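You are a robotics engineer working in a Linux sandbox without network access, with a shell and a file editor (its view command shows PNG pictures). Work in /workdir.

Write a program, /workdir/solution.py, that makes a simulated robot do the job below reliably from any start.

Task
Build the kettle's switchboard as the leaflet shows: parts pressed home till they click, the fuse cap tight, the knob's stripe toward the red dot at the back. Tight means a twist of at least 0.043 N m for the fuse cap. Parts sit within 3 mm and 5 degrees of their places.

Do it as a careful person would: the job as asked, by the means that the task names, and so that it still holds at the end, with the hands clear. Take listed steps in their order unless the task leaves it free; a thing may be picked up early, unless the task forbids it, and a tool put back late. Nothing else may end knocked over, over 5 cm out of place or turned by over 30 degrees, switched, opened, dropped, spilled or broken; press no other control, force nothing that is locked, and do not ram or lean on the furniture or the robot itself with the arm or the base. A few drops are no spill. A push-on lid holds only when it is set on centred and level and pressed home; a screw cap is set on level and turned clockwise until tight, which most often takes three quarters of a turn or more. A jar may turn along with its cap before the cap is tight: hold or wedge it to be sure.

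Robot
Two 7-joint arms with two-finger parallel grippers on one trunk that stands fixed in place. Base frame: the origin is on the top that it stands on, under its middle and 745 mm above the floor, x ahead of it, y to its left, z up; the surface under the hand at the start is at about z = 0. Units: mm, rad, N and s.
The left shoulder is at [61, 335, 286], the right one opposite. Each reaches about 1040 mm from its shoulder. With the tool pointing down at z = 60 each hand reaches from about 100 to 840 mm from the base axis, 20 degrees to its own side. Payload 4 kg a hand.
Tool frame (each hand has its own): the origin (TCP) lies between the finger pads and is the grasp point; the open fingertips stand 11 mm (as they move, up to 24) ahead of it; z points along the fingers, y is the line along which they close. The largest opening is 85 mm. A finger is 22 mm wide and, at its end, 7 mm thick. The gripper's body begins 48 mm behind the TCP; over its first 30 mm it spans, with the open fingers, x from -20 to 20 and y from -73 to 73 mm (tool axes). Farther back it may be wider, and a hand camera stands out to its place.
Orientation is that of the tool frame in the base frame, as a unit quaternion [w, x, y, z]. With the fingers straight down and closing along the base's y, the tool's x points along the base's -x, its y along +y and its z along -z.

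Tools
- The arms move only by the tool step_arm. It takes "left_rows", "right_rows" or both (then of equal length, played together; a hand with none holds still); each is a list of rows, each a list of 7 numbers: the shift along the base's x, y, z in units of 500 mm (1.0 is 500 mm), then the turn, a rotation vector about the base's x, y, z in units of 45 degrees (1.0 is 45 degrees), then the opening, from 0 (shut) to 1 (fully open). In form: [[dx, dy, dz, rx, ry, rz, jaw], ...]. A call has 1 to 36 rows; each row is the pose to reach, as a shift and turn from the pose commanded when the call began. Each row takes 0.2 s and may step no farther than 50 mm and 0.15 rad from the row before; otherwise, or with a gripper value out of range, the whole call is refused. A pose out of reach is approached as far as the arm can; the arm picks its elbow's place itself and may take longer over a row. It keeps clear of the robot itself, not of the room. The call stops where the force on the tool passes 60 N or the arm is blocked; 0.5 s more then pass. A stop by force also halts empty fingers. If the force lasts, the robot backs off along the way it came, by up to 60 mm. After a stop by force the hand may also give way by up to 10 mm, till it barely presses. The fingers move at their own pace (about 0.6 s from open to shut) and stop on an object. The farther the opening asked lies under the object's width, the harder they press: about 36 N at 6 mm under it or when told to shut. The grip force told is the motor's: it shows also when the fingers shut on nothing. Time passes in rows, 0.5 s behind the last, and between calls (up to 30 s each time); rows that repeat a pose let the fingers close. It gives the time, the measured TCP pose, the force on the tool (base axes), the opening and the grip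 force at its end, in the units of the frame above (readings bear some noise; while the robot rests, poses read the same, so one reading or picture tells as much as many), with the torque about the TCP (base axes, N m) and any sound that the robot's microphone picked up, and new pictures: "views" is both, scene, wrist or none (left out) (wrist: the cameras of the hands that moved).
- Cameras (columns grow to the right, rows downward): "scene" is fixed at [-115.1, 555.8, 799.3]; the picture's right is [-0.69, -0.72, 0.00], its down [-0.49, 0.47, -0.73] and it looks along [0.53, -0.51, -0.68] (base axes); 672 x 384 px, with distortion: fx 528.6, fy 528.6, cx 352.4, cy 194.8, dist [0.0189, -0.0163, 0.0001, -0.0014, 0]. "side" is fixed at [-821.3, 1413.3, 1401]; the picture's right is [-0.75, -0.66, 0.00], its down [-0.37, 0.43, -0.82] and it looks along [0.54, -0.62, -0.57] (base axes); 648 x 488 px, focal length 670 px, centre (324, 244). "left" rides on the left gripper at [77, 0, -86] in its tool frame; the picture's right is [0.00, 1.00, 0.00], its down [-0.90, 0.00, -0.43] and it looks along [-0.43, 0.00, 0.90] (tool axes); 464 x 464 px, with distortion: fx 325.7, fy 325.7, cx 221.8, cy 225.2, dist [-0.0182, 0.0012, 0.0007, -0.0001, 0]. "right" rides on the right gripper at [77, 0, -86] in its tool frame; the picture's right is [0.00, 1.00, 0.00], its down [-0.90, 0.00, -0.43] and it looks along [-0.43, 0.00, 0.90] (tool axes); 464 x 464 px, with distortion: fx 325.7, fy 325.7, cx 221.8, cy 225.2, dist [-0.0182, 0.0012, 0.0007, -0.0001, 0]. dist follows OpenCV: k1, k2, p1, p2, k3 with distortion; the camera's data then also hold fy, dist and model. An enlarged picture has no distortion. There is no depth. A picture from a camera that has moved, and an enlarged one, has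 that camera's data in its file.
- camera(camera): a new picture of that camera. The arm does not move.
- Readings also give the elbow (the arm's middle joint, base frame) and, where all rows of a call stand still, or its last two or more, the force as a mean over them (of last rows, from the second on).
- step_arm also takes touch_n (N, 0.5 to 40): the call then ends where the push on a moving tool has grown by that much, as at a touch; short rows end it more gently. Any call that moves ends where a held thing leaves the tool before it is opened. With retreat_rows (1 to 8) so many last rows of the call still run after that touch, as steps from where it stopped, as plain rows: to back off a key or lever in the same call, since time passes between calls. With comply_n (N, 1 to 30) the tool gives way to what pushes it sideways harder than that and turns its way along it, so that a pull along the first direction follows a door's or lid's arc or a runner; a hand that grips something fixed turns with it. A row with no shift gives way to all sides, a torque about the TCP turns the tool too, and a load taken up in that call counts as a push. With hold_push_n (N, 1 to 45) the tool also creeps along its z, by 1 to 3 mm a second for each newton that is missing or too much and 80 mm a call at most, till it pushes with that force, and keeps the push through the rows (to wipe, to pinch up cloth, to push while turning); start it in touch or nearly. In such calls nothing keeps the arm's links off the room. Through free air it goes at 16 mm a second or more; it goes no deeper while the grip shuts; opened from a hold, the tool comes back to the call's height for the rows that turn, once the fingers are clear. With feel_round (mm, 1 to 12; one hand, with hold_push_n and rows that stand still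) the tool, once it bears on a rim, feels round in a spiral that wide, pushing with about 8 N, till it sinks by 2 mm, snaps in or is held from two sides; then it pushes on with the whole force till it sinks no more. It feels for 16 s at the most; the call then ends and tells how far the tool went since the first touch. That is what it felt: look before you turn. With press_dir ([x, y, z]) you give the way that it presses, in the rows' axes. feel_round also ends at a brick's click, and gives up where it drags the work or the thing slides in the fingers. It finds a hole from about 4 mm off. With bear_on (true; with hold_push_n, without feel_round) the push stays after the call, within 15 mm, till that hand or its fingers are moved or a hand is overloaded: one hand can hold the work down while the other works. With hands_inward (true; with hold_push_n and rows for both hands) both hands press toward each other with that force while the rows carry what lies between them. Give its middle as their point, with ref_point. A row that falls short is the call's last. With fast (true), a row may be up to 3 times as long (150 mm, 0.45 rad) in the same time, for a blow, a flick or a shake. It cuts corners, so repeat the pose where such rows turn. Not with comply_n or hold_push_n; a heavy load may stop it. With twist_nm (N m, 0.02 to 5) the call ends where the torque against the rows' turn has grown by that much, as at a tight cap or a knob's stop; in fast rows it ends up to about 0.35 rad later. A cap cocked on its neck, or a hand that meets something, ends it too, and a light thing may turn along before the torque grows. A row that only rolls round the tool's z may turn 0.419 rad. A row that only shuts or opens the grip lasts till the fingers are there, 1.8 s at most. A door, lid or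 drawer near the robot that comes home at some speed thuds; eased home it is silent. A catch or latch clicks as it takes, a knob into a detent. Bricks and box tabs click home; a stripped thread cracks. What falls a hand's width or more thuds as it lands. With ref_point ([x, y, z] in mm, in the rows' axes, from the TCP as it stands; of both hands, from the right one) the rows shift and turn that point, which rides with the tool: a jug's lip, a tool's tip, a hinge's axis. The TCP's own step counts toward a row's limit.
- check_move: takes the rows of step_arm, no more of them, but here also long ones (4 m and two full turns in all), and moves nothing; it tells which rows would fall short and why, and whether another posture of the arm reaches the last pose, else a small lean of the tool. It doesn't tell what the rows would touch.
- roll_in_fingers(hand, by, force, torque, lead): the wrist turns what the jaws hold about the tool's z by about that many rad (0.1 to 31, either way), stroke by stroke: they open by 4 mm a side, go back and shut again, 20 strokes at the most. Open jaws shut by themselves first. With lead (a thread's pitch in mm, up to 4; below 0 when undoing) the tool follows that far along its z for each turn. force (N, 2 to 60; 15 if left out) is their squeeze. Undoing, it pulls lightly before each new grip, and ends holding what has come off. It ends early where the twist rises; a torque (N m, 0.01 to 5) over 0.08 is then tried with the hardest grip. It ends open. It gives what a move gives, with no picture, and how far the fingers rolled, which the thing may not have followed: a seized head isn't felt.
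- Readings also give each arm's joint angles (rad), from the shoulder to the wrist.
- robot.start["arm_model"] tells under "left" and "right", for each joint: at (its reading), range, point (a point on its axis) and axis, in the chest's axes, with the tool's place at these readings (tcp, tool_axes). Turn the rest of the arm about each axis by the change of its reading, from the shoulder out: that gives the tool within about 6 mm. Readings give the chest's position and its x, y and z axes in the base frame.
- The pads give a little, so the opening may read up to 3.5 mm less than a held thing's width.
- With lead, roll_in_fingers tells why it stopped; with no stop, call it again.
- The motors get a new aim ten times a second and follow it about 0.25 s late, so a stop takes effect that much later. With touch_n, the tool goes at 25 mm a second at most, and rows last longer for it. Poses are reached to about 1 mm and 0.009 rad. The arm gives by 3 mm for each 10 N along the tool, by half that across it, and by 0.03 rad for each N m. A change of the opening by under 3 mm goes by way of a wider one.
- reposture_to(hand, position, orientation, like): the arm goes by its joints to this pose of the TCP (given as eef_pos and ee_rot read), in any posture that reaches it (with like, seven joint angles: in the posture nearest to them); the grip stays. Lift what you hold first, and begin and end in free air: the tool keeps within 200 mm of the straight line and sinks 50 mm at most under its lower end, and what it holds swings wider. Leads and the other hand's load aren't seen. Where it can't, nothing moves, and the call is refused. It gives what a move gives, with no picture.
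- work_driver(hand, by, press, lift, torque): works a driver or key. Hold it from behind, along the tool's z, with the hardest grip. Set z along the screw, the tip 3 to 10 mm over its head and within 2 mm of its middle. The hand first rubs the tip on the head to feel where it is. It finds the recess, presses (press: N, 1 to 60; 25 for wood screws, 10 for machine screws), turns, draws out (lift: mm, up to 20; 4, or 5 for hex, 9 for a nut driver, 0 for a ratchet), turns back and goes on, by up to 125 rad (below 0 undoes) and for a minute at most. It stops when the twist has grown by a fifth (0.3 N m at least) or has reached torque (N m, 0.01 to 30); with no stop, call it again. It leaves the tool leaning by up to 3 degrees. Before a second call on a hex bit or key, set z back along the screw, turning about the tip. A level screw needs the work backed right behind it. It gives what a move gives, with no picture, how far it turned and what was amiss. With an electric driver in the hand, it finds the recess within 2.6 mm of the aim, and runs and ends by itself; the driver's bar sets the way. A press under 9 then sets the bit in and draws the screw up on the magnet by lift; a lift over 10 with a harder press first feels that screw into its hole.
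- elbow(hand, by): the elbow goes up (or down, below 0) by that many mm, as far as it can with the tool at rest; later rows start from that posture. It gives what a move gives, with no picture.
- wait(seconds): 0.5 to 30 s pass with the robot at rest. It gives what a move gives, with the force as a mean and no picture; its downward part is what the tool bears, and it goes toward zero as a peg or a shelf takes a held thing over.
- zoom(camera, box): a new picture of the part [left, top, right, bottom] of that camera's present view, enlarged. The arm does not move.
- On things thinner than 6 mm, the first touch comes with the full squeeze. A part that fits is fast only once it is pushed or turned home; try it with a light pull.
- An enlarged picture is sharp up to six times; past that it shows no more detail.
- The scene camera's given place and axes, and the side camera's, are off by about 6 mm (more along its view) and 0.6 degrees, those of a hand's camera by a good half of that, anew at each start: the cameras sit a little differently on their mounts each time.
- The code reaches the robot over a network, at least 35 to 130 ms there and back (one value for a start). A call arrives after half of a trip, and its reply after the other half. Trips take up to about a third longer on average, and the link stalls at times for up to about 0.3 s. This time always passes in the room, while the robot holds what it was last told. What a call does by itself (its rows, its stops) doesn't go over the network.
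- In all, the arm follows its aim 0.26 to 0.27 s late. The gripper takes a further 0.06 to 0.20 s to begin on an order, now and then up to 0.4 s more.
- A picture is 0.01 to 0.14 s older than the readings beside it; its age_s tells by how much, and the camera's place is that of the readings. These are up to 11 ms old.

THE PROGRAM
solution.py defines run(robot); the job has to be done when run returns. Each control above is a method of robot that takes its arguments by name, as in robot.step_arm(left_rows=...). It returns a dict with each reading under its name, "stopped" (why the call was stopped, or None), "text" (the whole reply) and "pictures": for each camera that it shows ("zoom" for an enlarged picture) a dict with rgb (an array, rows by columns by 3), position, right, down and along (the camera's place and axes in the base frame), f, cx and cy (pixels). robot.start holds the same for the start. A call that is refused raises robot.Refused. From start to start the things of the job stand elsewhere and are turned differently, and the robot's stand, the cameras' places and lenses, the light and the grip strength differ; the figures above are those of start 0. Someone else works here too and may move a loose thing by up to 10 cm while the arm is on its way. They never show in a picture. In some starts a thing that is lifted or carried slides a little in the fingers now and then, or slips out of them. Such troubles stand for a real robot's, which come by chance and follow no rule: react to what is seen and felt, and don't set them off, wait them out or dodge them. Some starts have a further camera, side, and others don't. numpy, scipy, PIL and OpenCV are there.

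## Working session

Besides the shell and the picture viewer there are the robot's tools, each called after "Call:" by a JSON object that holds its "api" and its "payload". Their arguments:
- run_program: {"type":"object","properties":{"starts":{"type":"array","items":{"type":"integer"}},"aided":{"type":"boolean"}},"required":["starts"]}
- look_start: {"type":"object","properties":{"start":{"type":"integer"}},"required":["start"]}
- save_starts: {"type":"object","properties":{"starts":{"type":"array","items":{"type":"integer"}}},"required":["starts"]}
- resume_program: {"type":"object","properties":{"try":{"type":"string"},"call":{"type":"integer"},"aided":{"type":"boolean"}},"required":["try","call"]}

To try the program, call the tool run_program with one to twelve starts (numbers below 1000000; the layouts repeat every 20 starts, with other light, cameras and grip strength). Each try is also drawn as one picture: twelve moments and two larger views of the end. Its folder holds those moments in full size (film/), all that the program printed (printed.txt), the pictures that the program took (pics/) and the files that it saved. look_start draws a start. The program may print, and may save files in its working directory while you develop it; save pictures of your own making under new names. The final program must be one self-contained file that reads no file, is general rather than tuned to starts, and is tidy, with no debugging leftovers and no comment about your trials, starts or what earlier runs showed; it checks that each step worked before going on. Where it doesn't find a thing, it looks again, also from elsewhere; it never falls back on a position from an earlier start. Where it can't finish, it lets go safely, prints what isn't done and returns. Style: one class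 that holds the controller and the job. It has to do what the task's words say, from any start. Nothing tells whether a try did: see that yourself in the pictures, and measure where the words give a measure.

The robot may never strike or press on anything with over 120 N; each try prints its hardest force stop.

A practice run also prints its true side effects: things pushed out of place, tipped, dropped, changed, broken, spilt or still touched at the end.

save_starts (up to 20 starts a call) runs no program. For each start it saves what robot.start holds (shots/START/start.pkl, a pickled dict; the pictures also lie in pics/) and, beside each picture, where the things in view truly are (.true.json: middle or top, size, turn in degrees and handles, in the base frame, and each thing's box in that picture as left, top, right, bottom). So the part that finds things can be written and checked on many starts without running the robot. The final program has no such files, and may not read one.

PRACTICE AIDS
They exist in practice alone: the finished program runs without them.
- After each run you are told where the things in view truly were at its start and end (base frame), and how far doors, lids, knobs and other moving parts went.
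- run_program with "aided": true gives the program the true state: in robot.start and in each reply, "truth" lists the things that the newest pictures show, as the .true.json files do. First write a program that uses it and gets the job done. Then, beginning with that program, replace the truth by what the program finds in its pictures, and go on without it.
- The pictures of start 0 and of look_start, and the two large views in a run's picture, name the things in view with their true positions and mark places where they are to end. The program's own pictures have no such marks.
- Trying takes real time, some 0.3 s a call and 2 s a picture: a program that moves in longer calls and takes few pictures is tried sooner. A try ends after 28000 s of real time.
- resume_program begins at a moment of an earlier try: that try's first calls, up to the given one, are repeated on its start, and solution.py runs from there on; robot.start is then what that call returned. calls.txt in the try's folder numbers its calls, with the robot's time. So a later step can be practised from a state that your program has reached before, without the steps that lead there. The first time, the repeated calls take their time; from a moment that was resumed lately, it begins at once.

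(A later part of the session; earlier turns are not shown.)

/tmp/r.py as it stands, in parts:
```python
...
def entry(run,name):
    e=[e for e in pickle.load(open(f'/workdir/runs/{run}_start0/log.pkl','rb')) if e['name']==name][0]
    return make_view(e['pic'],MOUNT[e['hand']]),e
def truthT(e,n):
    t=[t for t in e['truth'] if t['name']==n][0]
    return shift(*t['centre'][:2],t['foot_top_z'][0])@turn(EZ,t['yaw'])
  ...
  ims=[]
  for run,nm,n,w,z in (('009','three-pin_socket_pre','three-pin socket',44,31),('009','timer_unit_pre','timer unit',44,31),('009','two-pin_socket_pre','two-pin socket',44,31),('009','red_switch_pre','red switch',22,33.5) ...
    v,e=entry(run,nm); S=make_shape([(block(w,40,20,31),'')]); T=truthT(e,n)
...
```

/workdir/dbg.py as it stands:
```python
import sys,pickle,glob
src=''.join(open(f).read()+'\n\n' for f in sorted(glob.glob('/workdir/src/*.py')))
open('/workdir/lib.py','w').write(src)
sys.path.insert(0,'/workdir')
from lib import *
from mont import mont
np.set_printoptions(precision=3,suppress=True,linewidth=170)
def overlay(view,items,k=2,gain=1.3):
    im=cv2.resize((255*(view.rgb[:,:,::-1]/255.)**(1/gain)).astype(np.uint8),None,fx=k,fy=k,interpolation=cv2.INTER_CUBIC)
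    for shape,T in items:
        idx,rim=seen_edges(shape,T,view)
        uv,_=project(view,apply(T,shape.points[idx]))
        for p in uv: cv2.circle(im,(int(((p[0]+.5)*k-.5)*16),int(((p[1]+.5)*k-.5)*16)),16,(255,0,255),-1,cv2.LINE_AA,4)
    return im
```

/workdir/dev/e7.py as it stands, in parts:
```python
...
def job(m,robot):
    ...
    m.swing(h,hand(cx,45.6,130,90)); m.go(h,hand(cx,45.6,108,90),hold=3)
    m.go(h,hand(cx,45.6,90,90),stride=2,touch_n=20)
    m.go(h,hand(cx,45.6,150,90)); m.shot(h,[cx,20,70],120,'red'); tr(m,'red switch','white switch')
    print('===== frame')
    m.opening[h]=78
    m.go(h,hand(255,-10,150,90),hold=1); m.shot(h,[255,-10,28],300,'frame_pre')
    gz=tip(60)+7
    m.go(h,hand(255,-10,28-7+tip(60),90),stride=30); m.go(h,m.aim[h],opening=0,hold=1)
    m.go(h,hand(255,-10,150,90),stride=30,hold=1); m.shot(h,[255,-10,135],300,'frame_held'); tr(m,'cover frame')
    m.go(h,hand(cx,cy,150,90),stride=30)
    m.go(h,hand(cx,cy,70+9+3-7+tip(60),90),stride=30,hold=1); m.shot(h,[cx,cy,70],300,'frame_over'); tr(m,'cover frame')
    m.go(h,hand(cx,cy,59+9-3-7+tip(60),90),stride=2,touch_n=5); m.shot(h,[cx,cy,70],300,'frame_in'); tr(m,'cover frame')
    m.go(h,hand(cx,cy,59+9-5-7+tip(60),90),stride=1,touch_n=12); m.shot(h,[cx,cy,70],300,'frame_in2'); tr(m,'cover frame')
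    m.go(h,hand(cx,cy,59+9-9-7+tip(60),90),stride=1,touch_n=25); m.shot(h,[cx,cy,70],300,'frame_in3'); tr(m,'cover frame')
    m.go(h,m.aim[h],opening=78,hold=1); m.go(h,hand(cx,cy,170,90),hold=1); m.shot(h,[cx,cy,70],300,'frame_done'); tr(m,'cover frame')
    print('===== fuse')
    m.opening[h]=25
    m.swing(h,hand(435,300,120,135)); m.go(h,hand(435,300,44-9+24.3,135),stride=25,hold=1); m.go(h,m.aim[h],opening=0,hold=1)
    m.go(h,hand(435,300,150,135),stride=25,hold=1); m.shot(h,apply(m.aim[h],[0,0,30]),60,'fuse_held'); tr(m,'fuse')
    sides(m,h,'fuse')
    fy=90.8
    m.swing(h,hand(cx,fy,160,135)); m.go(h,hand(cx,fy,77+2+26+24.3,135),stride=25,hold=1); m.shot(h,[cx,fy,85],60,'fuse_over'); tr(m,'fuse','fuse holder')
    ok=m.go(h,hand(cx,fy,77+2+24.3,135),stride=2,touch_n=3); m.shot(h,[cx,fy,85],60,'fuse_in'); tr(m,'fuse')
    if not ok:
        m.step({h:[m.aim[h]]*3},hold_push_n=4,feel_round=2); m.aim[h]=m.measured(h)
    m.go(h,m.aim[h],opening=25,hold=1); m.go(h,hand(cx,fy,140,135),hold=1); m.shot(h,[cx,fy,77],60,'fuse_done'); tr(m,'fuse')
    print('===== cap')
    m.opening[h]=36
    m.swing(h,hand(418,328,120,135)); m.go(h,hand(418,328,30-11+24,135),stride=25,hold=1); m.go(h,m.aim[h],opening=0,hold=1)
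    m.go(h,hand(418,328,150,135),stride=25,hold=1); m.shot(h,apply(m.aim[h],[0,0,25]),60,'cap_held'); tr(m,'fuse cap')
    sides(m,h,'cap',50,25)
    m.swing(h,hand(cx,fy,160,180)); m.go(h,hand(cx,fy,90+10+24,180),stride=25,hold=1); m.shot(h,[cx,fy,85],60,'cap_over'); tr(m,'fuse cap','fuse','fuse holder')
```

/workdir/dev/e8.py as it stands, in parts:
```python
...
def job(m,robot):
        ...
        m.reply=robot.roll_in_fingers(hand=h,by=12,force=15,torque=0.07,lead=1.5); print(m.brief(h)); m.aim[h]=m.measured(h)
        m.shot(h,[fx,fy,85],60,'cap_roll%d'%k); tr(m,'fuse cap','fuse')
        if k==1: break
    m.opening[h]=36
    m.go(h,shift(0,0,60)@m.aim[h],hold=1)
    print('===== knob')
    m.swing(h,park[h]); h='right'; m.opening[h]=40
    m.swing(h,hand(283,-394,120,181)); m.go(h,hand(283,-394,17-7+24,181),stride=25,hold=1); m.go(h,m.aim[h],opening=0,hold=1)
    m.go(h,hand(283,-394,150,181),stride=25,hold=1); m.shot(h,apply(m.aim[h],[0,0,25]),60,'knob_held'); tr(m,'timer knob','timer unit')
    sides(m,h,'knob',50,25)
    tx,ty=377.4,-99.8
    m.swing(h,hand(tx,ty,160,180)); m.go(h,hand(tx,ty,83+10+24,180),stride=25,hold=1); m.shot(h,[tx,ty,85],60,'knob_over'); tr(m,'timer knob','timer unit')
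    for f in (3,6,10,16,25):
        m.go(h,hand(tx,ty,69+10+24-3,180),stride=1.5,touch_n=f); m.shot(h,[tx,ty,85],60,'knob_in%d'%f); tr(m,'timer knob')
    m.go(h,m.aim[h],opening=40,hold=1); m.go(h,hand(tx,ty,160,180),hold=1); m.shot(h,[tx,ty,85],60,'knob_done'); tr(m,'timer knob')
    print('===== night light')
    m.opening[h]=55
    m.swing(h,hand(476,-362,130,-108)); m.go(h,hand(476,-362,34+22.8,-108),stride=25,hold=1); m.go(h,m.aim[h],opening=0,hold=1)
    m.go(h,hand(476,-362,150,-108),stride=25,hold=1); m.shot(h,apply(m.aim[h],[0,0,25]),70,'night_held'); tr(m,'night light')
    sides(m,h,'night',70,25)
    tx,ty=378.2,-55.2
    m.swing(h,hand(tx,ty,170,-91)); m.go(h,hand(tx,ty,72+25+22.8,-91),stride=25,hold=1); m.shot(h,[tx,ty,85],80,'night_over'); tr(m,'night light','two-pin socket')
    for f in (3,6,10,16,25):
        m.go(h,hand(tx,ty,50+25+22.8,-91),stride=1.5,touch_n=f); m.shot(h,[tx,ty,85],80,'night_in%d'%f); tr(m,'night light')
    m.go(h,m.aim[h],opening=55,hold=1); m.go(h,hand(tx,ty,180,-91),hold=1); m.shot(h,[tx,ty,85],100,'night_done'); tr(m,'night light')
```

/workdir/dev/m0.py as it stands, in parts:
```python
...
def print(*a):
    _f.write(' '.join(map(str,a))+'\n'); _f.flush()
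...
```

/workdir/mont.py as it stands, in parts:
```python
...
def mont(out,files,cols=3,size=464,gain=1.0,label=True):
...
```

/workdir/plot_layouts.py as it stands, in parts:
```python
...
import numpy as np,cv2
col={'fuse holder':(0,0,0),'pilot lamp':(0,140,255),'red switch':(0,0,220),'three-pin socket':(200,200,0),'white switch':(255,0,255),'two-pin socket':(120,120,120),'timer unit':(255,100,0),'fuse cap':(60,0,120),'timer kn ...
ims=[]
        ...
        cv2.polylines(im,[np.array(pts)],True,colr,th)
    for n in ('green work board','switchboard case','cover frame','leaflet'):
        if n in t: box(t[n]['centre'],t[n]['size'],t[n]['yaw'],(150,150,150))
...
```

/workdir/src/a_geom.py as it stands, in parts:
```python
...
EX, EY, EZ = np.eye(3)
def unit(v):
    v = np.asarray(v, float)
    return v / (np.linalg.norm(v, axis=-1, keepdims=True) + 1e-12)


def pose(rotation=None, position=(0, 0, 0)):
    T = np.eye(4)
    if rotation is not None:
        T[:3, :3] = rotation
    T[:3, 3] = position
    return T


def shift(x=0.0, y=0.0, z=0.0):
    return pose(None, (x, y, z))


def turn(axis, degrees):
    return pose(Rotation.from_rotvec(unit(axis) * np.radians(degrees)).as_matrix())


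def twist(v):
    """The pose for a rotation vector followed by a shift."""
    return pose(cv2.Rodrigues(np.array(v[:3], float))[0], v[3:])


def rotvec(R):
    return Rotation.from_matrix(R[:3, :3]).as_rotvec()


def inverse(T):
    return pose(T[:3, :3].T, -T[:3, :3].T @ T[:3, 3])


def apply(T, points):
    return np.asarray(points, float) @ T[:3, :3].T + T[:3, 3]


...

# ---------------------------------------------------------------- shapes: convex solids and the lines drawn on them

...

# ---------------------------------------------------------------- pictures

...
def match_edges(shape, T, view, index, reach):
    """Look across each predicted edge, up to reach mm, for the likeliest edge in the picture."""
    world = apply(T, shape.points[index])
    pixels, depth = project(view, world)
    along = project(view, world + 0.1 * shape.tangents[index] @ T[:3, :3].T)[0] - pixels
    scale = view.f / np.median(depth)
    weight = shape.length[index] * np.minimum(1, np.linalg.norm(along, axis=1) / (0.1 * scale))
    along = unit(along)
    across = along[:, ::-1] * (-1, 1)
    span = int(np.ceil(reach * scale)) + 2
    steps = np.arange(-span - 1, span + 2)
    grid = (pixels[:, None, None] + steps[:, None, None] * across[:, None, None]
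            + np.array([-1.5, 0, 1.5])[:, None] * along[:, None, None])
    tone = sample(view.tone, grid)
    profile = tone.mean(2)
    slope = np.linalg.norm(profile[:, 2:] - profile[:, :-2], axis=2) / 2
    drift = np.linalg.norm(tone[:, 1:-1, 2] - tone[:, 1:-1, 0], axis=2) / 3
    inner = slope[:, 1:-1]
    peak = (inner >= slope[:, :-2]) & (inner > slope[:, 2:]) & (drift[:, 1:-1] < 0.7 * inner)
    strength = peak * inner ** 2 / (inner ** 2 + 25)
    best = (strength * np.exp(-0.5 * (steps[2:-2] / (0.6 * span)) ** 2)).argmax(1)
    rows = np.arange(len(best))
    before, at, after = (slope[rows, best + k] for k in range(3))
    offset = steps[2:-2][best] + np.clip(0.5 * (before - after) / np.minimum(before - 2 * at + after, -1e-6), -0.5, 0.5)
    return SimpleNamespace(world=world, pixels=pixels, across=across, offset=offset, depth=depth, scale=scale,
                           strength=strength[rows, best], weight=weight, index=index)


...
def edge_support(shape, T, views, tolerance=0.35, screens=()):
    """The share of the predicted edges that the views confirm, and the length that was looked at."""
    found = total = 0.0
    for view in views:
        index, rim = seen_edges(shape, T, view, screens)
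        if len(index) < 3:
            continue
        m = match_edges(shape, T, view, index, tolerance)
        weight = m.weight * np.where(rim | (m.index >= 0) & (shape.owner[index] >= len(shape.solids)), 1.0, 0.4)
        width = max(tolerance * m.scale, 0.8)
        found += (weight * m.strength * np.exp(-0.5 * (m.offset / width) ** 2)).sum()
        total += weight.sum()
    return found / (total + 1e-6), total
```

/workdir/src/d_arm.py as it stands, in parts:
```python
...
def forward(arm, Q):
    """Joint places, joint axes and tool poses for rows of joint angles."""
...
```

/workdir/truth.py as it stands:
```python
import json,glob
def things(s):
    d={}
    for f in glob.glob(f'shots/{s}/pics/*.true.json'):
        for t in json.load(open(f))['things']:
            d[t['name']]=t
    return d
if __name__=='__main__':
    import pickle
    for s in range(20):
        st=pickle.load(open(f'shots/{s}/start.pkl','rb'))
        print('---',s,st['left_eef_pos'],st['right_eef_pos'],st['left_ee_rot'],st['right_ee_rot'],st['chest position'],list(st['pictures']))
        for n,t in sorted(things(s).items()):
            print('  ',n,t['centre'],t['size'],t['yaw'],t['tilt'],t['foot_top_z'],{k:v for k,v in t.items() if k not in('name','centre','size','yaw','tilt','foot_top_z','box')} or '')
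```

View /tmp/m.png

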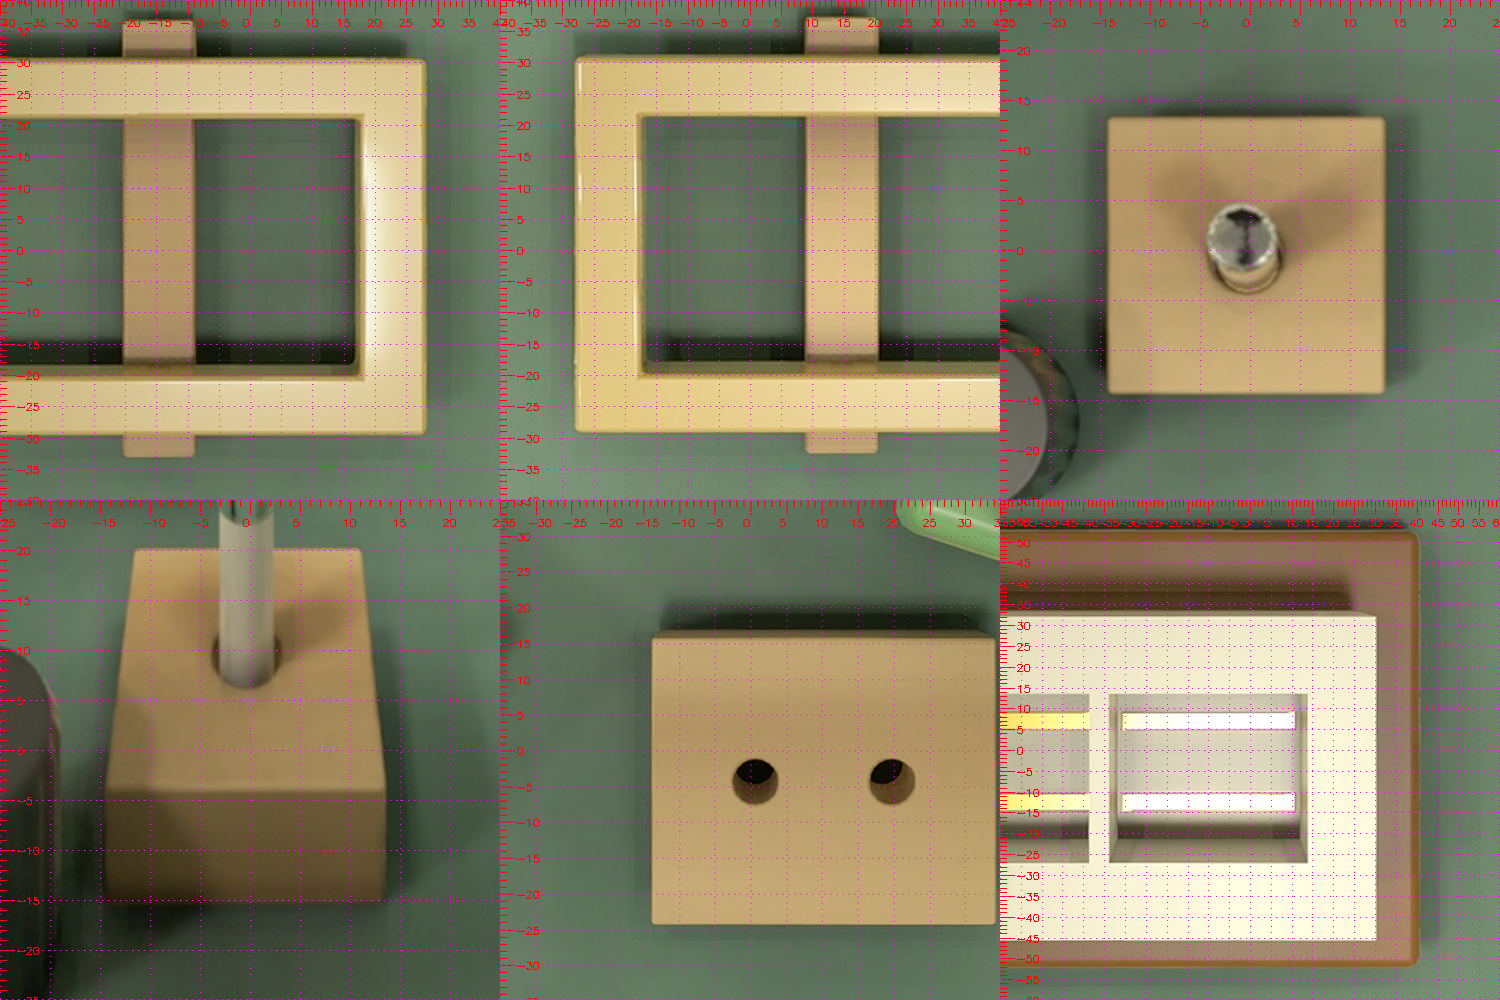

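```bash
cd /workdir; python3 - <<'EOF'
import pickle,numpy as np
from truth import things
for s in range(20):
    st=pickle.load(open(f'shots/{s}/start.pkl','rb')); t=things(s)
    print(s,np.round(st['left_eef_pos']).astype(int),np.round(st['right_eef_pos']).astype(int),np.round(st['left_joint angles'],1),np.round(st['right_joint angles'],1),st['chest position'],t['switchboard case']['foot_top_z'],t['leaflet']['yaw'])
for s in (2,8,10,11,12,15,19):
    for n,t in things(s).items():
        if t['tilt']>60: print(s,n,t['centre'],t['yaw'],t['tilt'],t['foot_top_z'])
EOF
```

```text
0 [472 453 324] [376   8 350] [ 0.2  0.3  0.6  1.5 -0.2  1.4 -2.7] [ 0.8  0.4 -0.   1.3  0.   1.5  2.3] [0.0, 0.1, 285.8] [9.0, 59.0] -90.0
1 [465 281 312] [ 441 -129  278] [-0.6  0.5 -1.2  1.5  0.4  1.4  2.6] [ 0.   0.4 -0.7  1.6  0.3  1.3  2.4] [-0.1, 0.1, 285.8] [9.0, 59.0] -90.0
2 [400 227 366] [ 447 -107  313] [ 0.   0.1 -0.3  1.6  0.   1.5  2.8] [ 0.1  0.4 -0.6  1.4  0.2  1.4  2.4] [0.1, -0.2, 285.7] [9.0, 59.0] -91.0
3 [464 283 289] [ 447 -108  270] [-0.2  0.3 -0.4  1.6  0.1  1.3  2.9] [ 0.1  0.4 -0.6  1.5  0.2  1.3  2.4] [0.0, -0.1, 285.9] [9.0, 59.0] -90.0
4 [396 235 345] [ 437 -144  297] [-0.1  0.1 -0.4  1.6  0.   1.4  2.8] [-0.   0.4 -0.7  1.5  0.2  1.3  2.5] [0.1, -0.1, 285.7] [9.0, 59.0] -90.0
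5 [401 225 365] [366 -88 334] [-0.2  0.1 -0.5  1.5  0.1  1.5  2.8] [ 0.4  0.2 -0.3  1.5  0.1  1.4  2.4] [0.2, -0.1, 285.8] [9.0, 59.0] -90.0
6 [469 275 320] [ 436 -145  279] [-0.7  0.5 -1.3  1.5  0.5  1.5  2.5] [-0.   0.4 -0.6  1.6  0.2  1.3  2.5] [-0.1, -0.0, 285.9] [9.0, 59.0] -91.0
7 [476 384 320] [375 -26 274] [ 0.4  0.3  0.8  1.5 -0.2  1.4 -2.8] [ 0.7  0.3 -0.1  1.6  0.   1.2  2.4] [-0.1, -0.1, 285.7] [9.0, 59.0] -91.0
8 [523 398 267] [ 499 -336  244] [ 0.3  0.5  0.7  1.5 -0.3  1.3 -2.7] [ 0.6  0.5  0.9  1.6 -0.4  1.2 -2.7] [-0.1, 0.1, 285.8] [9.0, 59.0] -89.0
9 [407 214 325] [372 -54 311] [-0.6  0.3 -1.2  1.6  0.3  1.4  2.5] [ 0.6  0.3 -0.2  1.5  0.1  1.3  2.4] [0.1, -0.1, 285.7] [9.0, 59.0] -90.0
10 [405 363 329] [376 -11 352] [ 2.  -0.8  1.2  1.7  0.7  1.7  2.3] [ 0.8  0.3 -0.   1.3  0.   1.5  2.4] [0.1, 0.1, 285.8] [9.0, 59.0] -88.0
11 [463 509 322] [369  75 356] [ 0.1  0.4  0.8  1.4 -0.3  1.4 -2.5] [ 0.9  0.5  0.   1.1 -0.   1.6  2.2] [0.1, 0.0, 286.0] [9.0, 59.0] -90.0
12 [439 321 340] [375 -28 343] [-0.9  0.6 -1.6  1.5  0.6  1.6  2.5] [ 0.8  0.3 -0.   1.4  0.   1.5  2.4] [0.1, -0.1, 285.9] [9.0, 59.0] -90.0
13 [469 543 319] [451  88 289] [-0.   0.4  0.7  1.4 -0.3  1.4 -2.4] [ 0.9  0.7  0.1  1.  -0.1  1.5  2.4] [0.0, 0.0, 286.0] [9.0, 59.0] -89.0
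14 [456 390 362] [457 -50 261] [ 0.4  0.2  0.7  1.5 -0.2  1.5 -2.8] [ 0.4  0.5 -0.3  1.4  0.2  1.3  2.4] [-0.0, -0.1, 285.7] [9.0, 59.0] -92.0
15 [409 357 319] [374 -34 316] [-1.1  0.7 -1.8  1.7  0.7  1.6  2.4] [ 0.7  0.3 -0.1  1.5  0.   1.4  2.4] [-0.0, -0.1, 285.8] [9.0, 59.0] -90.0
16 [506 378 264] [ 433 -154  294] [ 0.6  0.6  1.2  1.6 -0.6  1.4 -2.5] [-0.1  0.3 -0.7  1.6  0.2  1.3  2.5] [0.0, -0.0, 285.9] [9.0, 59.0] -90.0
17 [437 144 302] [ 469 -275  316] [-0.   0.4 -0.7  1.5  0.2  1.3  2.5] [-0.7  0.6 -1.4  1.5  0.6  1.5  2.4] [-0.0, 0.1, 285.9] [9.0, 59.0] -88.0
18 [452 302 344] [454 -71 277] [-0.8  0.4 -1.3  1.5  0.4  1.5  2.7] [ 0.3  0.4 -0.4  1.4  0.2  1.3  2.4] [0.0, 0.1, 285.9] [9.0, 59.0] -90.0
19 [422 343 314] [457 -53 280] [-1.   0.5 -1.5  1.7  0.6  1.5  2.6] [ 0.5  0.5 -0.2  1.4  0.1  1.3  2.4] [-0.2, 0.1, 286.0] [9.0, 59.0] -90.0
2 fuse cap [377.0, 285.0, 10.0] -1.0 89 [-4.0, 24.0]
8 night light [134.0, -360.0, 23.0] 175.0 135 [-8.0, 54.0]
10 fuse holder [512.0, 69.0, 19.0] 79.0 155 [-6.0, 45.0]
10 night light [466.0, -505.0, 23.0] 128.0 135 [-8.0, 54.0]
11 pilot lamp [115.0, -133.0, 11.0] 31.0 84 [-2.0, 23.0]
11 white switch [109.0, 197.0, 11.0] 0.0 84 [-2.0, 23.0]
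12 night light [323.0, -500.0, 23.0] 133.0 135 [-8.0, 54.0]
15 fuse holder [145.0, 56.0, 11.0] -5.0 90 [0.0, 22.0]
19 fuse holder [153.0, 354.0, 11.0] -64.0 84 [-2.0, 24.0]
19 pilot lamp [108.0, -8.0, 11.0] 165.0 84 [-2.0, 23.0]
```

```bash
cd /workdir; python3 - <<'EOF'
s=open('src/a_geom.py').read()
i=s.index('# ---------------------------------------------------------------- shapes')
head=s[:i]
open('src/a_geom.py','w').write(head+'''# ---------------------------------------------------------------- shapes: convex solids and the marks drawn on them

COLOURS = ("black", "white", "grey", "red", "orange", "green", "gold", "brown", "mat", "any")


def block(width, depth, low, high, x=0.0, y=0.0):
    return np.array([(x + i * width / 2, y + k * depth / 2, z) for i in (-1, 1) for k in (-1, 1) for z in (low, high)])


def ring(diameter, z, x=0.0, y=0.0, sides=24):
    a = np.arange(sides) * 2 * np.pi / sides
    return np.c_[x + diameter / 2 * np.cos(a), y + diameter / 2 * np.sin(a), np.full(sides, float(z))]


def lathe(*profile, x=0.0, y=0.0, sides=24):
    """A round solid through the given (diameter, height) pairs."""
    return np.vstack([ring(diameter, z, x, y, sides) for diameter, z in profile])


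def outline(width, depth, z, x=0.0, y=0.0):
    return np.array([(x + i * width / 2, y + k * depth / 2, z) for i, k in ((-1, -1), (1, -1), (1, 1), (-1, 1))])


def planes_of(points):
    equations = ConvexHull(points).equations
    return equations[np.unique(np.round(equations, 5) + 0.0, axis=0, return_index=True)[1]]


def moved_planes(T, plane_sets):
    back = inverse(T)
    return [planes @ back for planes in plane_sets]


def edge_samples(solids, marks, spacing):
    """Rows of place, direction, the normals on either side, length, and 0 / 1 / 2 for a crease, a rounding, a mark."""
    rows = []

    def add(a, b, first, second, kind):
        length = np.linalg.norm(b - a)
        count = max(1, round(length / spacing))
        for t in (np.arange(count) + 0.5) / count:
            rows.append([*(a + t * (b - a)), *((b - a) / length), *first, *second, length / count, kind])

    for points, _ in solids:
        hull = ConvexHull(points)
        for i, (corners, neighbours) in enumerate(zip(hull.simplices, hull.neighbors)):
            for opposite, k in enumerate(neighbours):
                first, second = hull.equations[i, :3], hull.equations[k, :3]
                if k > i and first @ second < 0.9999:
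                    add(*points[np.delete(corners, opposite)], first, second, first @ second > 0.45)
    for points, normal, _ in marks:
        for a, b in zip(points, np.roll(points, -1, axis=0)):
            add(a, b, normal, normal, 2)
    return np.array(rows)


def skin_samples(solids, marks, spacing):
    """Rows of place, normal, area and colour, spread evenly over the surfaces."""
    rows = []
    for points, colour in solids:
        hull = ConvexHull(points)
        a, b, c = points[hull.simplices].transpose(1, 0, 2)
        areas = np.linalg.norm(np.cross(b - a, c - a), axis=1) / 2
        count = max(12, int(areas.sum() / spacing ** 2))
        steps = np.arange(count) + 0.5
        face = np.searchsorted(np.cumsum(areas), steps / count * areas.sum())
        u, v = np.sqrt(steps * 0.7548777 % 1)[:, None], (steps * 0.5698403 % 1)[:, None]
        places = (1 - u) * a[face] + u * (1 - v) * b[face] + u * v * c[face]
        rows.append(np.c_[places, hull.equations[face, :3], np.tile((areas.sum() / count, COLOURS.index(colour)), (count, 1))])
    rows = np.vstack(rows)
    for points, normal, colour in marks:
        if colour:
            prism = planes_of(np.vstack([points - 0.5 * normal, points + 0.5 * normal]))
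            rows[(rows[:, :3] @ prism[:, :3].T + prism[:, 3]).max(1) < 0, 7] = COLOURS.index(colour)
    return rows


def make_shape(solids, marks=(), spacing=1.5):
    """A shape from convex solids (points, colour) and closed marks (points, normal, colour) that lie on them."""
    edges, skin = edge_samples(solids, marks, spacing), skin_samples(solids, marks, 1.8 * spacing)
    corners = np.vstack([points for points, _ in solids])
    return SimpleNamespace(points=edges[:, :3], tangents=edges[:, 3:6], first=edges[:, 6:9], second=edges[:, 9:12],
                           length=edges[:, 12], rounded=edges[:, 13] == 1, mark=edges[:, 13] == 2,
                           skin=skin[:, :3], normals=skin[:, 3:6], area=skin[:, 6], colour=skin[:, 7].astype(int),
                           solids=solids, marks=marks, planes=[planes_of(points) for points, _ in solids],
                           corners=corners[ConvexHull(corners).vertices], middle=(corners.min(0) + corners.max(0)) / 2,
                           size=np.ptp(corners, axis=0))


def hidden(points, eye, plane_sets, clearance=0.25):
    """Which points the convex solids hide from the eye."""
    rays = eye - points
    covered = np.zeros(len(points), bool)
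    for planes in plane_sets:
        height = points @ planes[:, :3].T + planes[:, 3] + clearance
        slope = rays @ planes[:, :3].T
        t = -height / np.where(np.abs(slope) < 1e-9, 1e-9, slope)
        enter = np.where(slope < 0, t, 0).max(1)
        leave = np.where(slope >= 0, t, 1).min(1)
        covered |= np.maximum(enter, 0) < np.minimum(leave, 1)
    return covered
''')
open('/tmp/old_pictures.py','w').write(s[s.index('# ---------------------------------------------------------------- pictures'):])
EOF
cat > src/b_things.py <<'EOF'
# ---------------------------------------------------------------- the things of the job
# Each thing's own axes: x along the switchboard, y toward its back, z up.

BOARD_TOP, CASE_TOP = 9.0, 59.0
SLOTS = ((-100.8, 22), (-78.2, 22), (-55.6, 22), (-22.0, 44), (11.6, 22), (45.2, 44), (89.8, 44))
CASE = make_shape([(block(280, 104, -50, -40), "brown"), (block(248, 66, -40, 0), "white")],
                  [(outline(width - 3.4, 34.6, 0, x), EZ, "any") for x, width in SLOTS], spacing=3)
FUSE_STAND, LIGHT_STAND, FRAME_REST = shift(-310, 95), shift(320, 92), shift(0, -85, 10)
BOARD = make_shape([(block(740, 300, -BOARD_TOP, 0), "mat"), (block(28, 28, 0, 12, *FUSE_STAND[:2, 3]), "any"),
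                    (block(48, 40, 0, 18, *LIGHT_STAND[:2, 3]), "any"),
                    *[(block(12, 70, 0, 10, x, FRAME_REST[1, 3]), "any") for x in (-80, 80)]], spacing=6)
LEAFLET = make_shape([(np.array([(x, y, z) for x in (-210, 210) for y, z in ((0, 0), (124, 265), (128, 263), (6, 0))]),
                       "white")], spacing=8)
LEAFLET_ROOM = np.array([(x, y, z) for x in (-210, 210) for y, z in ((0, 0), (124, 265), (130, 265), (195, 0))])


def module(width, colour, solids=(), marks=()):
    """A flange on a black body with a brass clip at either end."""
    body = np.vstack([block(width - 6.4, 31.6, 0, 0), block(width - 4, 34, 1.2, 20)])
    clips = [(np.array([(x, side * 17.0, z) for x, z in ((-3.1, 3), (3.1, 3), (3.1, 12), (-3.1, 12))]), side * EY, "any")
             for side in (-1, 1)]
    return make_shape([(body, "black"), (block(width, 40, 20, 31), colour), *solids], [*clips, *marks])


def rocker(colour):
    return [(np.vstack([block(17, 0, 31, 32.4), block(17, 0, 31, 34, y=y)]), colour) for y in (-16, 16)]


def holes(*places):
    return [(ring(diameter, 31, x, y, 16), EZ, "any") for diameter, x, y in places]


def dial():
    ticks = [(apply(turn(EZ, angle), outline(0.6, 3.1, 31, 0, 16)), EZ, None) for angle in range(30, 360, 30)]
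    return [(ring(5, 31, 0, 16.6, 12), EZ, "red"), *ticks]


def rounded_box(width, depth, low, high, radius):
    inset = [(0, 1, 1), (1, 0, 1), (1, 1, 0), (0.3, 0.3, 1), (0.3, 1, 0.3), (1, 0.3, 0.3)]
    return np.vstack([block(width - 2 * radius * i, depth - 2 * radius * k, low + radius * n, high - radius * n)
                      for i, k, n in inset])


def make_part(name, shape, seat, band, entry, release, press, folds=2, is_round=False, weight_at=None):
    """
    seat: its place in the case's axes; band: the heights between which it is gripped;
    entry, release: how far over its seat it meets its guide, and where it may be let go;
    press: the opening and height of the fingertips that press it home; folds: how many turns of it fit (0: any).
    """
    return SimpleNamespace(name=name, shape=shape, seat=seat, band=band, entry=entry, release=release, press=press,
                           folds=folds, is_round=is_round, weight_at=np.array([0, 0, weight_at or shape.middle[2]]))


def slot_part(name, slot, shape, top=31.0, folds=2):
    return make_part(name, shape, shift(SLOTS[slot][0], 0, -20), (20, 31), 20, (8, 11.5), (22, top), folds, weight_at=17)


PARTS = {part.name: part for part in (
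    slot_part("fuse holder", 0, module(22, "black", [(lathe((11.4, 31), (11.4, 37), (10.6, 38)), "black")],
                                       [(ring(8, 38, sides=16), EZ, None)])),
    slot_part("pilot lamp", 1, module(22, "orange", [(block(16, 30, 31, 33), "orange")]), 33),
    slot_part("red switch", 2, module(22, "red", rocker("red")), 33.7),
    slot_part("three-pin socket", 3, module(44, "white", marks=holes((7.4, 0, 11), (5.5, -9.5, -8), (5.5, 9.5, -8))), folds=1),
    slot_part("white switch", 4, module(22, "white", rocker("white")), 33.7),
    slot_part("two-pin socket", 5, module(44, "grey", marks=holes((5.9, -9.5, 0), (5.9, 9.5, 0)))),
    slot_part("timer unit", 6, module(44, "white", [(lathe((6, 31), (6, 40.5), (4, 42), sides=12), "any")], dial()), folds=1),
    make_part("cover frame", make_shape([*[(block(246, 9.4, 0, 9, y=y), "gold") for y in (-25.3, 25.3)],
                                         *[(block(10.4, 41.2, 0, 9, x=x), "gold") for x in (-117.8, 117.8)]], spacing=3),
              shift(), (0, 9), 11, (3,), (45, 9)),
    make_part("fuse", make_shape([(lathe((6, 0), (6, 35), sides=16), "any")], [(ring(6.1, z, sides=16), EZ, None) for z in ()], spacing=1),
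              shift(SLOTS[0][0], 0, -6.7), (0, 35), 24.7, (4, 9), None, 0, True),
    make_part("fuse cap", make_shape([(lathe((20, 0), (19.6, 21)), "black")], [(ring(12.6, 0), -EZ, None)]),
              shift(SLOTS[0][0], 0, 11), (0, 21), 17.3, (3,), None, 0, True),
    make_part("timer knob", make_shape([(lathe((25.3, 0), (23.5, 17)), "black")], [(outline(2.6, 11, 17, 0, 5.6), EZ, "white")]),
              shift(SLOTS[6][0], 0, 11.3), (0, 17), 10.7, (2.5,), (0, 17), 1, True),
    make_part("night light", make_shape([(rounded_box(38, 34, 16, 38, 3), "green"),
                                         (lathe((27, 38), (26, 42), (21.5, 46), (12, 49), (3, 50)), "white"),
                                         *[(lathe((2.4, 0), (4.2, 2), (4.2, 16), x=x, sides=8), "any") for x in (-9.5, 9.5)]]),
              shift(SLOTS[5][0], 0, -5), (16, 38), 16, (7,), (0, 50), weight_at=29))}


def assembly(names):
    """The case with these parts in their places, as one shape."""
    solids, marks = list(CASE.solids), list(CASE.marks)
    for part in map(PARTS.get, names):
        solids += [(apply(part.seat, points), colour) for points, colour in part.shape.solids
                   if apply(part.seat, points)[:, 2].max() > 0.5]
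        marks += [(apply(part.seat, points), normal, colour) for points, normal, colour in part.shape.marks
                  if normal[2] > 0.5]
    return make_shape(solids, marks, spacing=3)
EOF
cat > src/c_pictures.py <<'EOF'
# ---------------------------------------------------------------- pictures

def make_view(picture, mount_error=np.eye(4), offset=np.zeros(3)):
    """A picture with its camera; offset is how far off the camera's place is told, in the base frame."""
    u, _, vt = np.linalg.svd(np.c_[picture["right"], picture["down"], picture["along"]])
    told = pose(u @ vt, picture["position"] - offset)
    rgb = np.ascontiguousarray(picture["rgb"])
    tone = cv2.GaussianBlur(np.sqrt(rgb.astype(np.float32) + 6) * 16, (0, 0), 0.8)
    return SimpleNamespace(rgb=rgb, tone=tone, told=told, T=told @ mount_error, f=float(picture["f"]),
                           centre=np.array([picture["cx"], picture["cy"]], float), size=np.array(rgb.shape[1::-1]),
                           robot_depth=np.full(rgb.shape[:2], 1e4, np.float32))


def project(view, points):
    local = (np.asarray(points, float) - view.T[:3, 3]) @ view.T[:3, :3]
    depth = np.maximum(local[..., 2:], 1.0)
    return view.centre + view.f * local[..., :2] / depth, depth[..., 0]


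def sight_lines(view, pixels):
    pixels = np.asarray(pixels, float)
    local = np.concatenate([(pixels - view.centre) / view.f, np.ones(pixels.shape[:-1] + (1,))], -1)
    return unit(local @ view.T[:3, :3].T)


def on_level(view, pixels, z):
    rays = sight_lines(view, pixels)
    return view.T[:3, 3] + rays * ((z - view.T[2, 3]) / np.minimum(rays[..., 2:], -0.05))


def in_picture(view, pixels, margin=2):
    return ((pixels >= margin) & (pixels <= view.size - 1 - margin)).all(-1)


def sample(image, pixels):
    grid = np.ascontiguousarray(pixels, np.float32).reshape(len(pixels), -1, 2)
    values = cv2.remap(image, grid, None, cv2.INTER_LINEAR, borderMode=cv2.BORDER_REPLICATE)
    return values.reshape(pixels.shape[:-1] + image.shape[2:])


def mask_robot(view, spheres):
    """Note for each pixel how near the camera the robot's own body is."""
    local = (spheres[:, :3] - view.T[:3, 3]) @ view.T[:3, :3]
    for centre, radius in sorted(zip(local, spheres[:, 3] * 1.06 + 0.8), key=lambda item: -item[0][2]):
        distance = np.linalg.norm(centre)
        if distance > 1.2 * radius:
            side = unit(np.cross(centre, EX + 0.3 * EY))
            rim = centre + ring(2 * radius * distance / np.sqrt(distance ** 2 - radius ** 2), 0, sides=12)[:, :2] @ [
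                side, np.cross(unit(centre), side)]
            if rim[:, 2].min() > 5:
                pixels = np.clip(view.centre + view.f * rim[:, :2] / rim[:, 2:], -2e4, 2e4)
                cv2.fillConvexPoly(view.robot_depth, np.round(pixels).astype(np.int32), float(centre[2] - radius))


def in_sight(view, points, screens=()):
    pixels, depth = project(view, points)
    column, row = np.clip(np.round(pixels), 0, view.size - 1).astype(int).T
    return (in_picture(view, pixels, 3) & (depth < view.robot_depth[row, column])
            & ~hidden(points, view.T[:3, 3], screens, 0.0))


def facing_edges(shape, eye):
    """The edge samples that show from the eye (in the shape's axes), and how plain each should be."""
    rays = eye - shape.points
    first, second = (rays * shape.first).sum(1) > 0, (rays * shape.second).sum(1) > 0
    index = np.flatnonzero(np.where(shape.rounded, first ^ second, first | second))
    index = index[~hidden(shape.points[index], eye, shape.planes)]
    return index, np.where((first ^ second)[index] | shape.mark[index], 1.0, 0.4)


def seen_edges(shape, T, view, screens=()):
    index, plain = facing_edges(shape, apply(inverse(T), view.T[:3, 3]))
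    keep = in_sight(view, apply(T, shape.points[index]), screens)
    return index[keep], plain[keep]


def match_edges(shape, T, view, index, reach):
    """Look across each predicted edge, up to reach mm, for the likeliest edge in the picture."""
    world = apply(T, shape.points[index])
    pixels, depth = project(view, world)
    along = project(view, world + 0.1 * shape.tangents[index] @ T[:3, :3].T)[0] - pixels
    scale = view.f / np.median(depth)
    weight = shape.length[index] * np.minimum(1, np.linalg.norm(along, axis=1) / (0.1 * scale))
    along = unit(along)
    across = along[:, ::-1] * (-1, 1)
    span = int(np.ceil(reach * scale)) + 2
    steps = np.arange(-span - 1, span + 2)
    grid = (pixels[:, None, None] + steps[:, None, None] * across[:, None, None]
            + np.array([-1.5, 0, 1.5])[:, None] * along[:, None, None])
    tone = sample(view.tone, grid)
    profile = tone.mean(2)
    slope = np.linalg.norm(profile[:, 2:] - profile[:, :-2], axis=2) / 2
    drift = np.linalg.norm(tone[:, 1:-1, 2] - tone[:, 1:-1, 0], axis=2) / 3
    inner = slope[:, 1:-1]
    peak = (inner >= slope[:, :-2]) & (inner > slope[:, 2:]) & (drift[:, 1:-1] < 0.7 * inner)
    strength = peak * inner ** 2 / (inner ** 2 + 25)
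    best = (strength * np.exp(-0.5 * (steps[2:-2] / (0.6 * span)) ** 2)).argmax(1)
    rows = np.arange(len(best))
    before, at, after = (slope[rows, best + k] for k in range(3))
    offset = steps[2:-2][best] + np.clip(0.5 * (before - after) / np.minimum(before - 2 * at + after, -1e-6), -0.5, 0.5)
    return SimpleNamespace(world=world, pixels=pixels, across=across, offset=offset, depth=depth, scale=scale,
                           strength=strength[rows, best], weight=weight, index=index)


FREE, LEVEL = (0.02,) * 6, (30, 30, 0.02, 0.02, 0.02, 30)


def fit_pose(shape, T, views, reaches=(3, 2, 1.2, 0.8, 0.5), stiffness=FREE, screens=(), axes=np.eye(3), start=None):
    """Move a shape till its edges lie on those in the views; stiffness holds back its turn and shift in these axes."""
    start = T if start is None else start
    spring = np.kron(np.eye(2), axes) * np.array(stiffness, float) * (20, 20, 20, 1, 1, 1)
    spring = spring @ spring.T
    for reach in reaches:
        middle = apply(T, shape.middle)
        slopes, errors, weights = [], [], []
        for view in views:
            index, plain = seen_edges(shape, T, view, screens)
            if len(index) > 2:
                m = match_edges(shape, T, view, index, reach)
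                tilt = ((m.pixels - view.centre) * m.across).sum(1) / view.f
                push = np.c_[m.across, -tilt] @ view.T[:3, :3].T
                slopes.append(np.c_[np.cross(m.world - middle, push), push])
                errors.append(m.offset * m.depth / view.f)
                weights.append(m.strength * m.weight * np.sqrt(plain) * min(1, m.scale / 4))
        if not slopes:
            break
        J, error, weight = np.vstack(slopes), np.concatenate(errors), np.concatenate(weights)
        gone = np.r_[rotvec(T[:3, :3] @ start[:3, :3].T), middle - apply(start, shape.middle)]
        step = np.zeros(6)
        for width in (0.6, 0.4, 0.25, 0.2):
            w = weight / (1 + ((error - J @ step) / (width * reach)) ** 2) ** 2
            step = np.linalg.solve(J.T @ (J * w[:, None]) + spring + np.diag((40, 40, 40, 0.1, 0.1, 0.1)),
                                   J.T @ (w * error) - spring @ gone)
        T = pose(None, middle) @ twist(step) @ pose(None, -middle) @ T
    return T


def edge_support(shape, T, views, tolerance=0.35, screens=()):
    """The share of the predicted edges that the views confirm, and the length that was looked at."""
    found = total = 0.0
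    for view in views:
        index, plain = seen_edges(shape, T, view, screens)
        if len(index) > 2:
            m = match_edges(shape, T, view, index, tolerance)
            width = max(tolerance * m.scale, 0.8)
            found += (m.weight * plain * m.strength * np.exp(-0.5 * (m.offset / width) ** 2)).sum()
            total += (m.weight * plain).sum()
    return found / (total + 1e-6), total
EOF
cat >> src/d_arm.py <<'EOF'


# ---------------------------------------------------------------- the robot as spheres (x, y, z, radius) among solids

def tip_depth(opening):
    return float(np.interp(opening, (0, 10, 25, 40, 50, 60, 70, 85), (24.2, 24.4, 23.9, 22.5, 21, 18.9, 16.4, 11)))


def chain(a, b, radius, count):
    return np.c_[np.linspace(a, b, count), np.full(count, float(radius))]


PALM = np.array([(0, -18, -70, 21), (0, 18, -70, 21), (0, -26, -88, 22), (0, 26, -88, 22), (-20, 0, -106, 22),
                 (20, 0, -106, 22), (0, 0, -118, 41), (0, 0, -150, 43), (0, 0, -190, 46), (0, 0, -230, 46),
                 (0, 0, -270, 50), (0, 0, -305, 55), (-46, -10, -98, 16), (-46, 10, -98, 16), (-46, -10, -118, 16),
                 (-46, 10, -118, 16), (83, 0, -102, 24), (55, 0, -116, 12), (62, -25, -160, 24), (62, 25, -160, 24)], float)
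MAST = np.vstack([chain((0, 0, 15), (0, 0, 75), 47, 3), chain((55, 0, 105), (-100, 0, 105), 32, 6),
                  chain((0, 0, 130), (-170, 0, 780), 24, 18), [(-140, 0, 880, 90)]])


def hand_spheres(opening):
    y, z = opening / 2, tip_depth(opening)
    crank = 0.8 * (1 - opening / 85) - 0.12
    knuckle, link = np.array([0, y + 25.7, z - 51]), np.array([0, 30.6 + 31.7 * np.cos(crank), -83.5 + 31.7 * np.sin(crank)])
    finger = [chain((x, y + 3.3, z - 3.3), (x, y + 3.3, z - 34), 3.3, 6) for x in (-7.7, 0, 7.7)]
    finger += [chain((x, y + 8, z - 10), (x, y + 8, z - 34), 4.5, 4) for x in (-3.5, 3.5)]
    for x in (-8, 8):
        finger += [chain((x, y + 8, z - 43), knuckle + (x, 0, 0), 7, 3), chain(knuckle + (x, 0, -8), link + (x, 0, 0), 8, 3),
                   chain((1.5 * x, y + 7, z - 46), (1.5 * x, 13, -77), 7.5, 4)[:3]]
    finger = np.vstack(finger)
    return np.vstack([finger, finger * (1, -1, 1, 1), PALM])


def carried(tools, spheres):
    """The spheres as each of the poses carries them."""
    tools = np.asarray(tools)
    centres = spheres[:, :3] @ np.swapaxes(tools[..., :3, :3], -1, -2) + tools[..., None, :3, 3]
    return np.concatenate([centres, np.broadcast_to(spheres[:, 3:], centres.shape[:-1] + (1,))], -1)


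def link_spheres(arm, Q):
    """Upper arm and forearm for rows of joint angles."""
    places = forward(arm, np.atleast_2d(Q))[0]
    centres = np.concatenate([np.linspace(places[:, 1], places[:, 3], 8, axis=1),
                              np.linspace(places[:, 3], places[:, 5], 6, axis=1)[:, 1:]], 1)
    radii = np.array([60, 58, 54, 52, 50, 50, 56, 60, 54, 48, 46, 46, 52.0])
    return np.concatenate([centres, np.broadcast_to(radii[:, None], centres.shape[:2] + (1,))], -1)


def column_spheres(arm):
    x, y = arm.points[0, :2]
    return np.vstack([chain((x, y, 10), (x, y, 220), 48, 8), [(x, y, 286, 62)]])


def clearance(spheres, solids=(), others=None):
    """For each set of spheres the least gap to the solids (planes, corners) and to other spheres."""
    spheres = np.asarray(spheres, np.float32)
    flat = spheres.reshape(-1, 4)
    low, high = flat[:, :3] - flat[:, 3:] - 40, flat[:, :3] + flat[:, 3:] + 40
    gaps = np.full(len(flat), 40, np.float32)
    for planes, corners in solids:
        near = np.flatnonzero(((high > corners.min(0)) & (low < corners.max(0))).all(1))
        gaps[near] = np.minimum(gaps[near], (flat[near, :3] @ planes[:, :3].T + planes[:, 3]).max(1) - flat[near, 3])
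    if others is not None:
        for x, y, z, radius in others[((others[:, :3] + others[:, 3:] > low.min(0))
                                       & (others[:, :3] - others[:, 3:] < high.max(0))).all(1)].astype(np.float32):
            gaps = np.minimum(gaps, np.sqrt((flat[:, 0] - x) ** 2 + (flat[:, 1] - y) ** 2 + (flat[:, 2] - z) ** 2) - flat[:, 3] - radius)
    return gaps.reshape(spheres.shape[:-1]).min(-1)


def solid(points, T=np.eye(4)):
    corners = apply(T, points)
    return planes_of(corners).astype(np.float32), corners
EOF
cat > /tmp/t.py <<'EOF'
import sys; sys.path.insert(0,'/tmp')
import time; t=time.time()
from r import *
print(time.time()-t)
ims=[]
def show(run,nm,n,T=None,stiff=FREE):
    v,e=entry(run,nm); P=PARTS[n]
    if T is None: T=truthT(e,n)
    mask_robot(v,carried(e['tool'],hand_spheres(max(0,e['width']))))
    T1=fit_pose(P.shape,T,[v],reaches=(2,1.5,1,.7,.5,.5),stiffness=stiff); print(nm,T[:3,3],T1[:3,3],np.degrees(rotvec(T1@inverse(T))),np.round(edge_support(P.shape,T1,[v]),2))
    im=overlay(v,[(P.shape,T1)],k=1,gain=1.6); im[v.robot_depth<1e4,2]+=25; ims.append(im)
show('012','knob_held','timer knob');show('012','knob_side0','timer knob');show('012','night_held','night light');show('012','night_side0','night light');show('012','night_side1','night light')
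show('011','cap_held','fuse cap');show('011','cap_side0','fuse cap');show('011','fuse_held','fuse');show('011','frame_held','cover frame');show('009','fuse_holder_held','fuse holder');show('009','red_switch_held','red switch');show('009','timer_unit_held','timer unit')
mont('/tmp/m.png',ims,4,380)
EOF
python3 /tmp/t.py
```

```text
1.590358018875122
knob_held [ 282. -396.  116.] [ 283.351 -396.098  117.75 ] [-0.691 -3.394 -0.306] [  0.87 115.25]
knob_side0 [300.  -1. 165.] [300.024  -1.364 165.093] [ 0.475 -0.686  0.408] [ 0.89 81.02]
night_held [ 476. -362.  104.] [ 476.499 -363.502  103.524] [ 1.426 -0.538  0.088] [  0.85 178.2 ]
night_side0 [300.   1. 153.] [299.966   1.366 152.679] [ 1.31  -0.236 -0.463] [  0.8  200.82]
night_side1 [301.  -1. 153.] [300.619  -2.034 152.831] [1.84  0.02  0.064] [  0.67 237.51]
cap_held [419. 328. 116.] [417.098 329.12  111.454] [-3.503 -2.156  0.466] [ 0.85 64.13]
cap_side0 [300.   0. 166.] [300.043  -0.713 166.077] [ 0.597 -1.429 -0.108] [ 0.35 80.41]
fuse_held [436. 300. 101.] [435.788 299.678 100.743] [-0.341  0.825 -0.117] [ 0.58 29.51]
frame_held [255. -11. 131.] [255.127 -10.349 130.608] [ 0.059 -0.129  0.091] [  0.57 749.4 ]
fuse_holder_held [532. 171. 154.] [530.702 172.145 151.986] [-0.248  0.195  0.45 ] [  0.66 224.25]
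red_switch_held [ 342. -227.  154.] [ 340.806 -227.32   152.358] [ 1.873 -0.252 -0.986] [  0.67 296.7 ]
timer_unit_held [ 443. -256.  155.] [ 443.373 -256.183  154.987] [ 0.594 -0.142  0.016] [  0.82 308.89]
```

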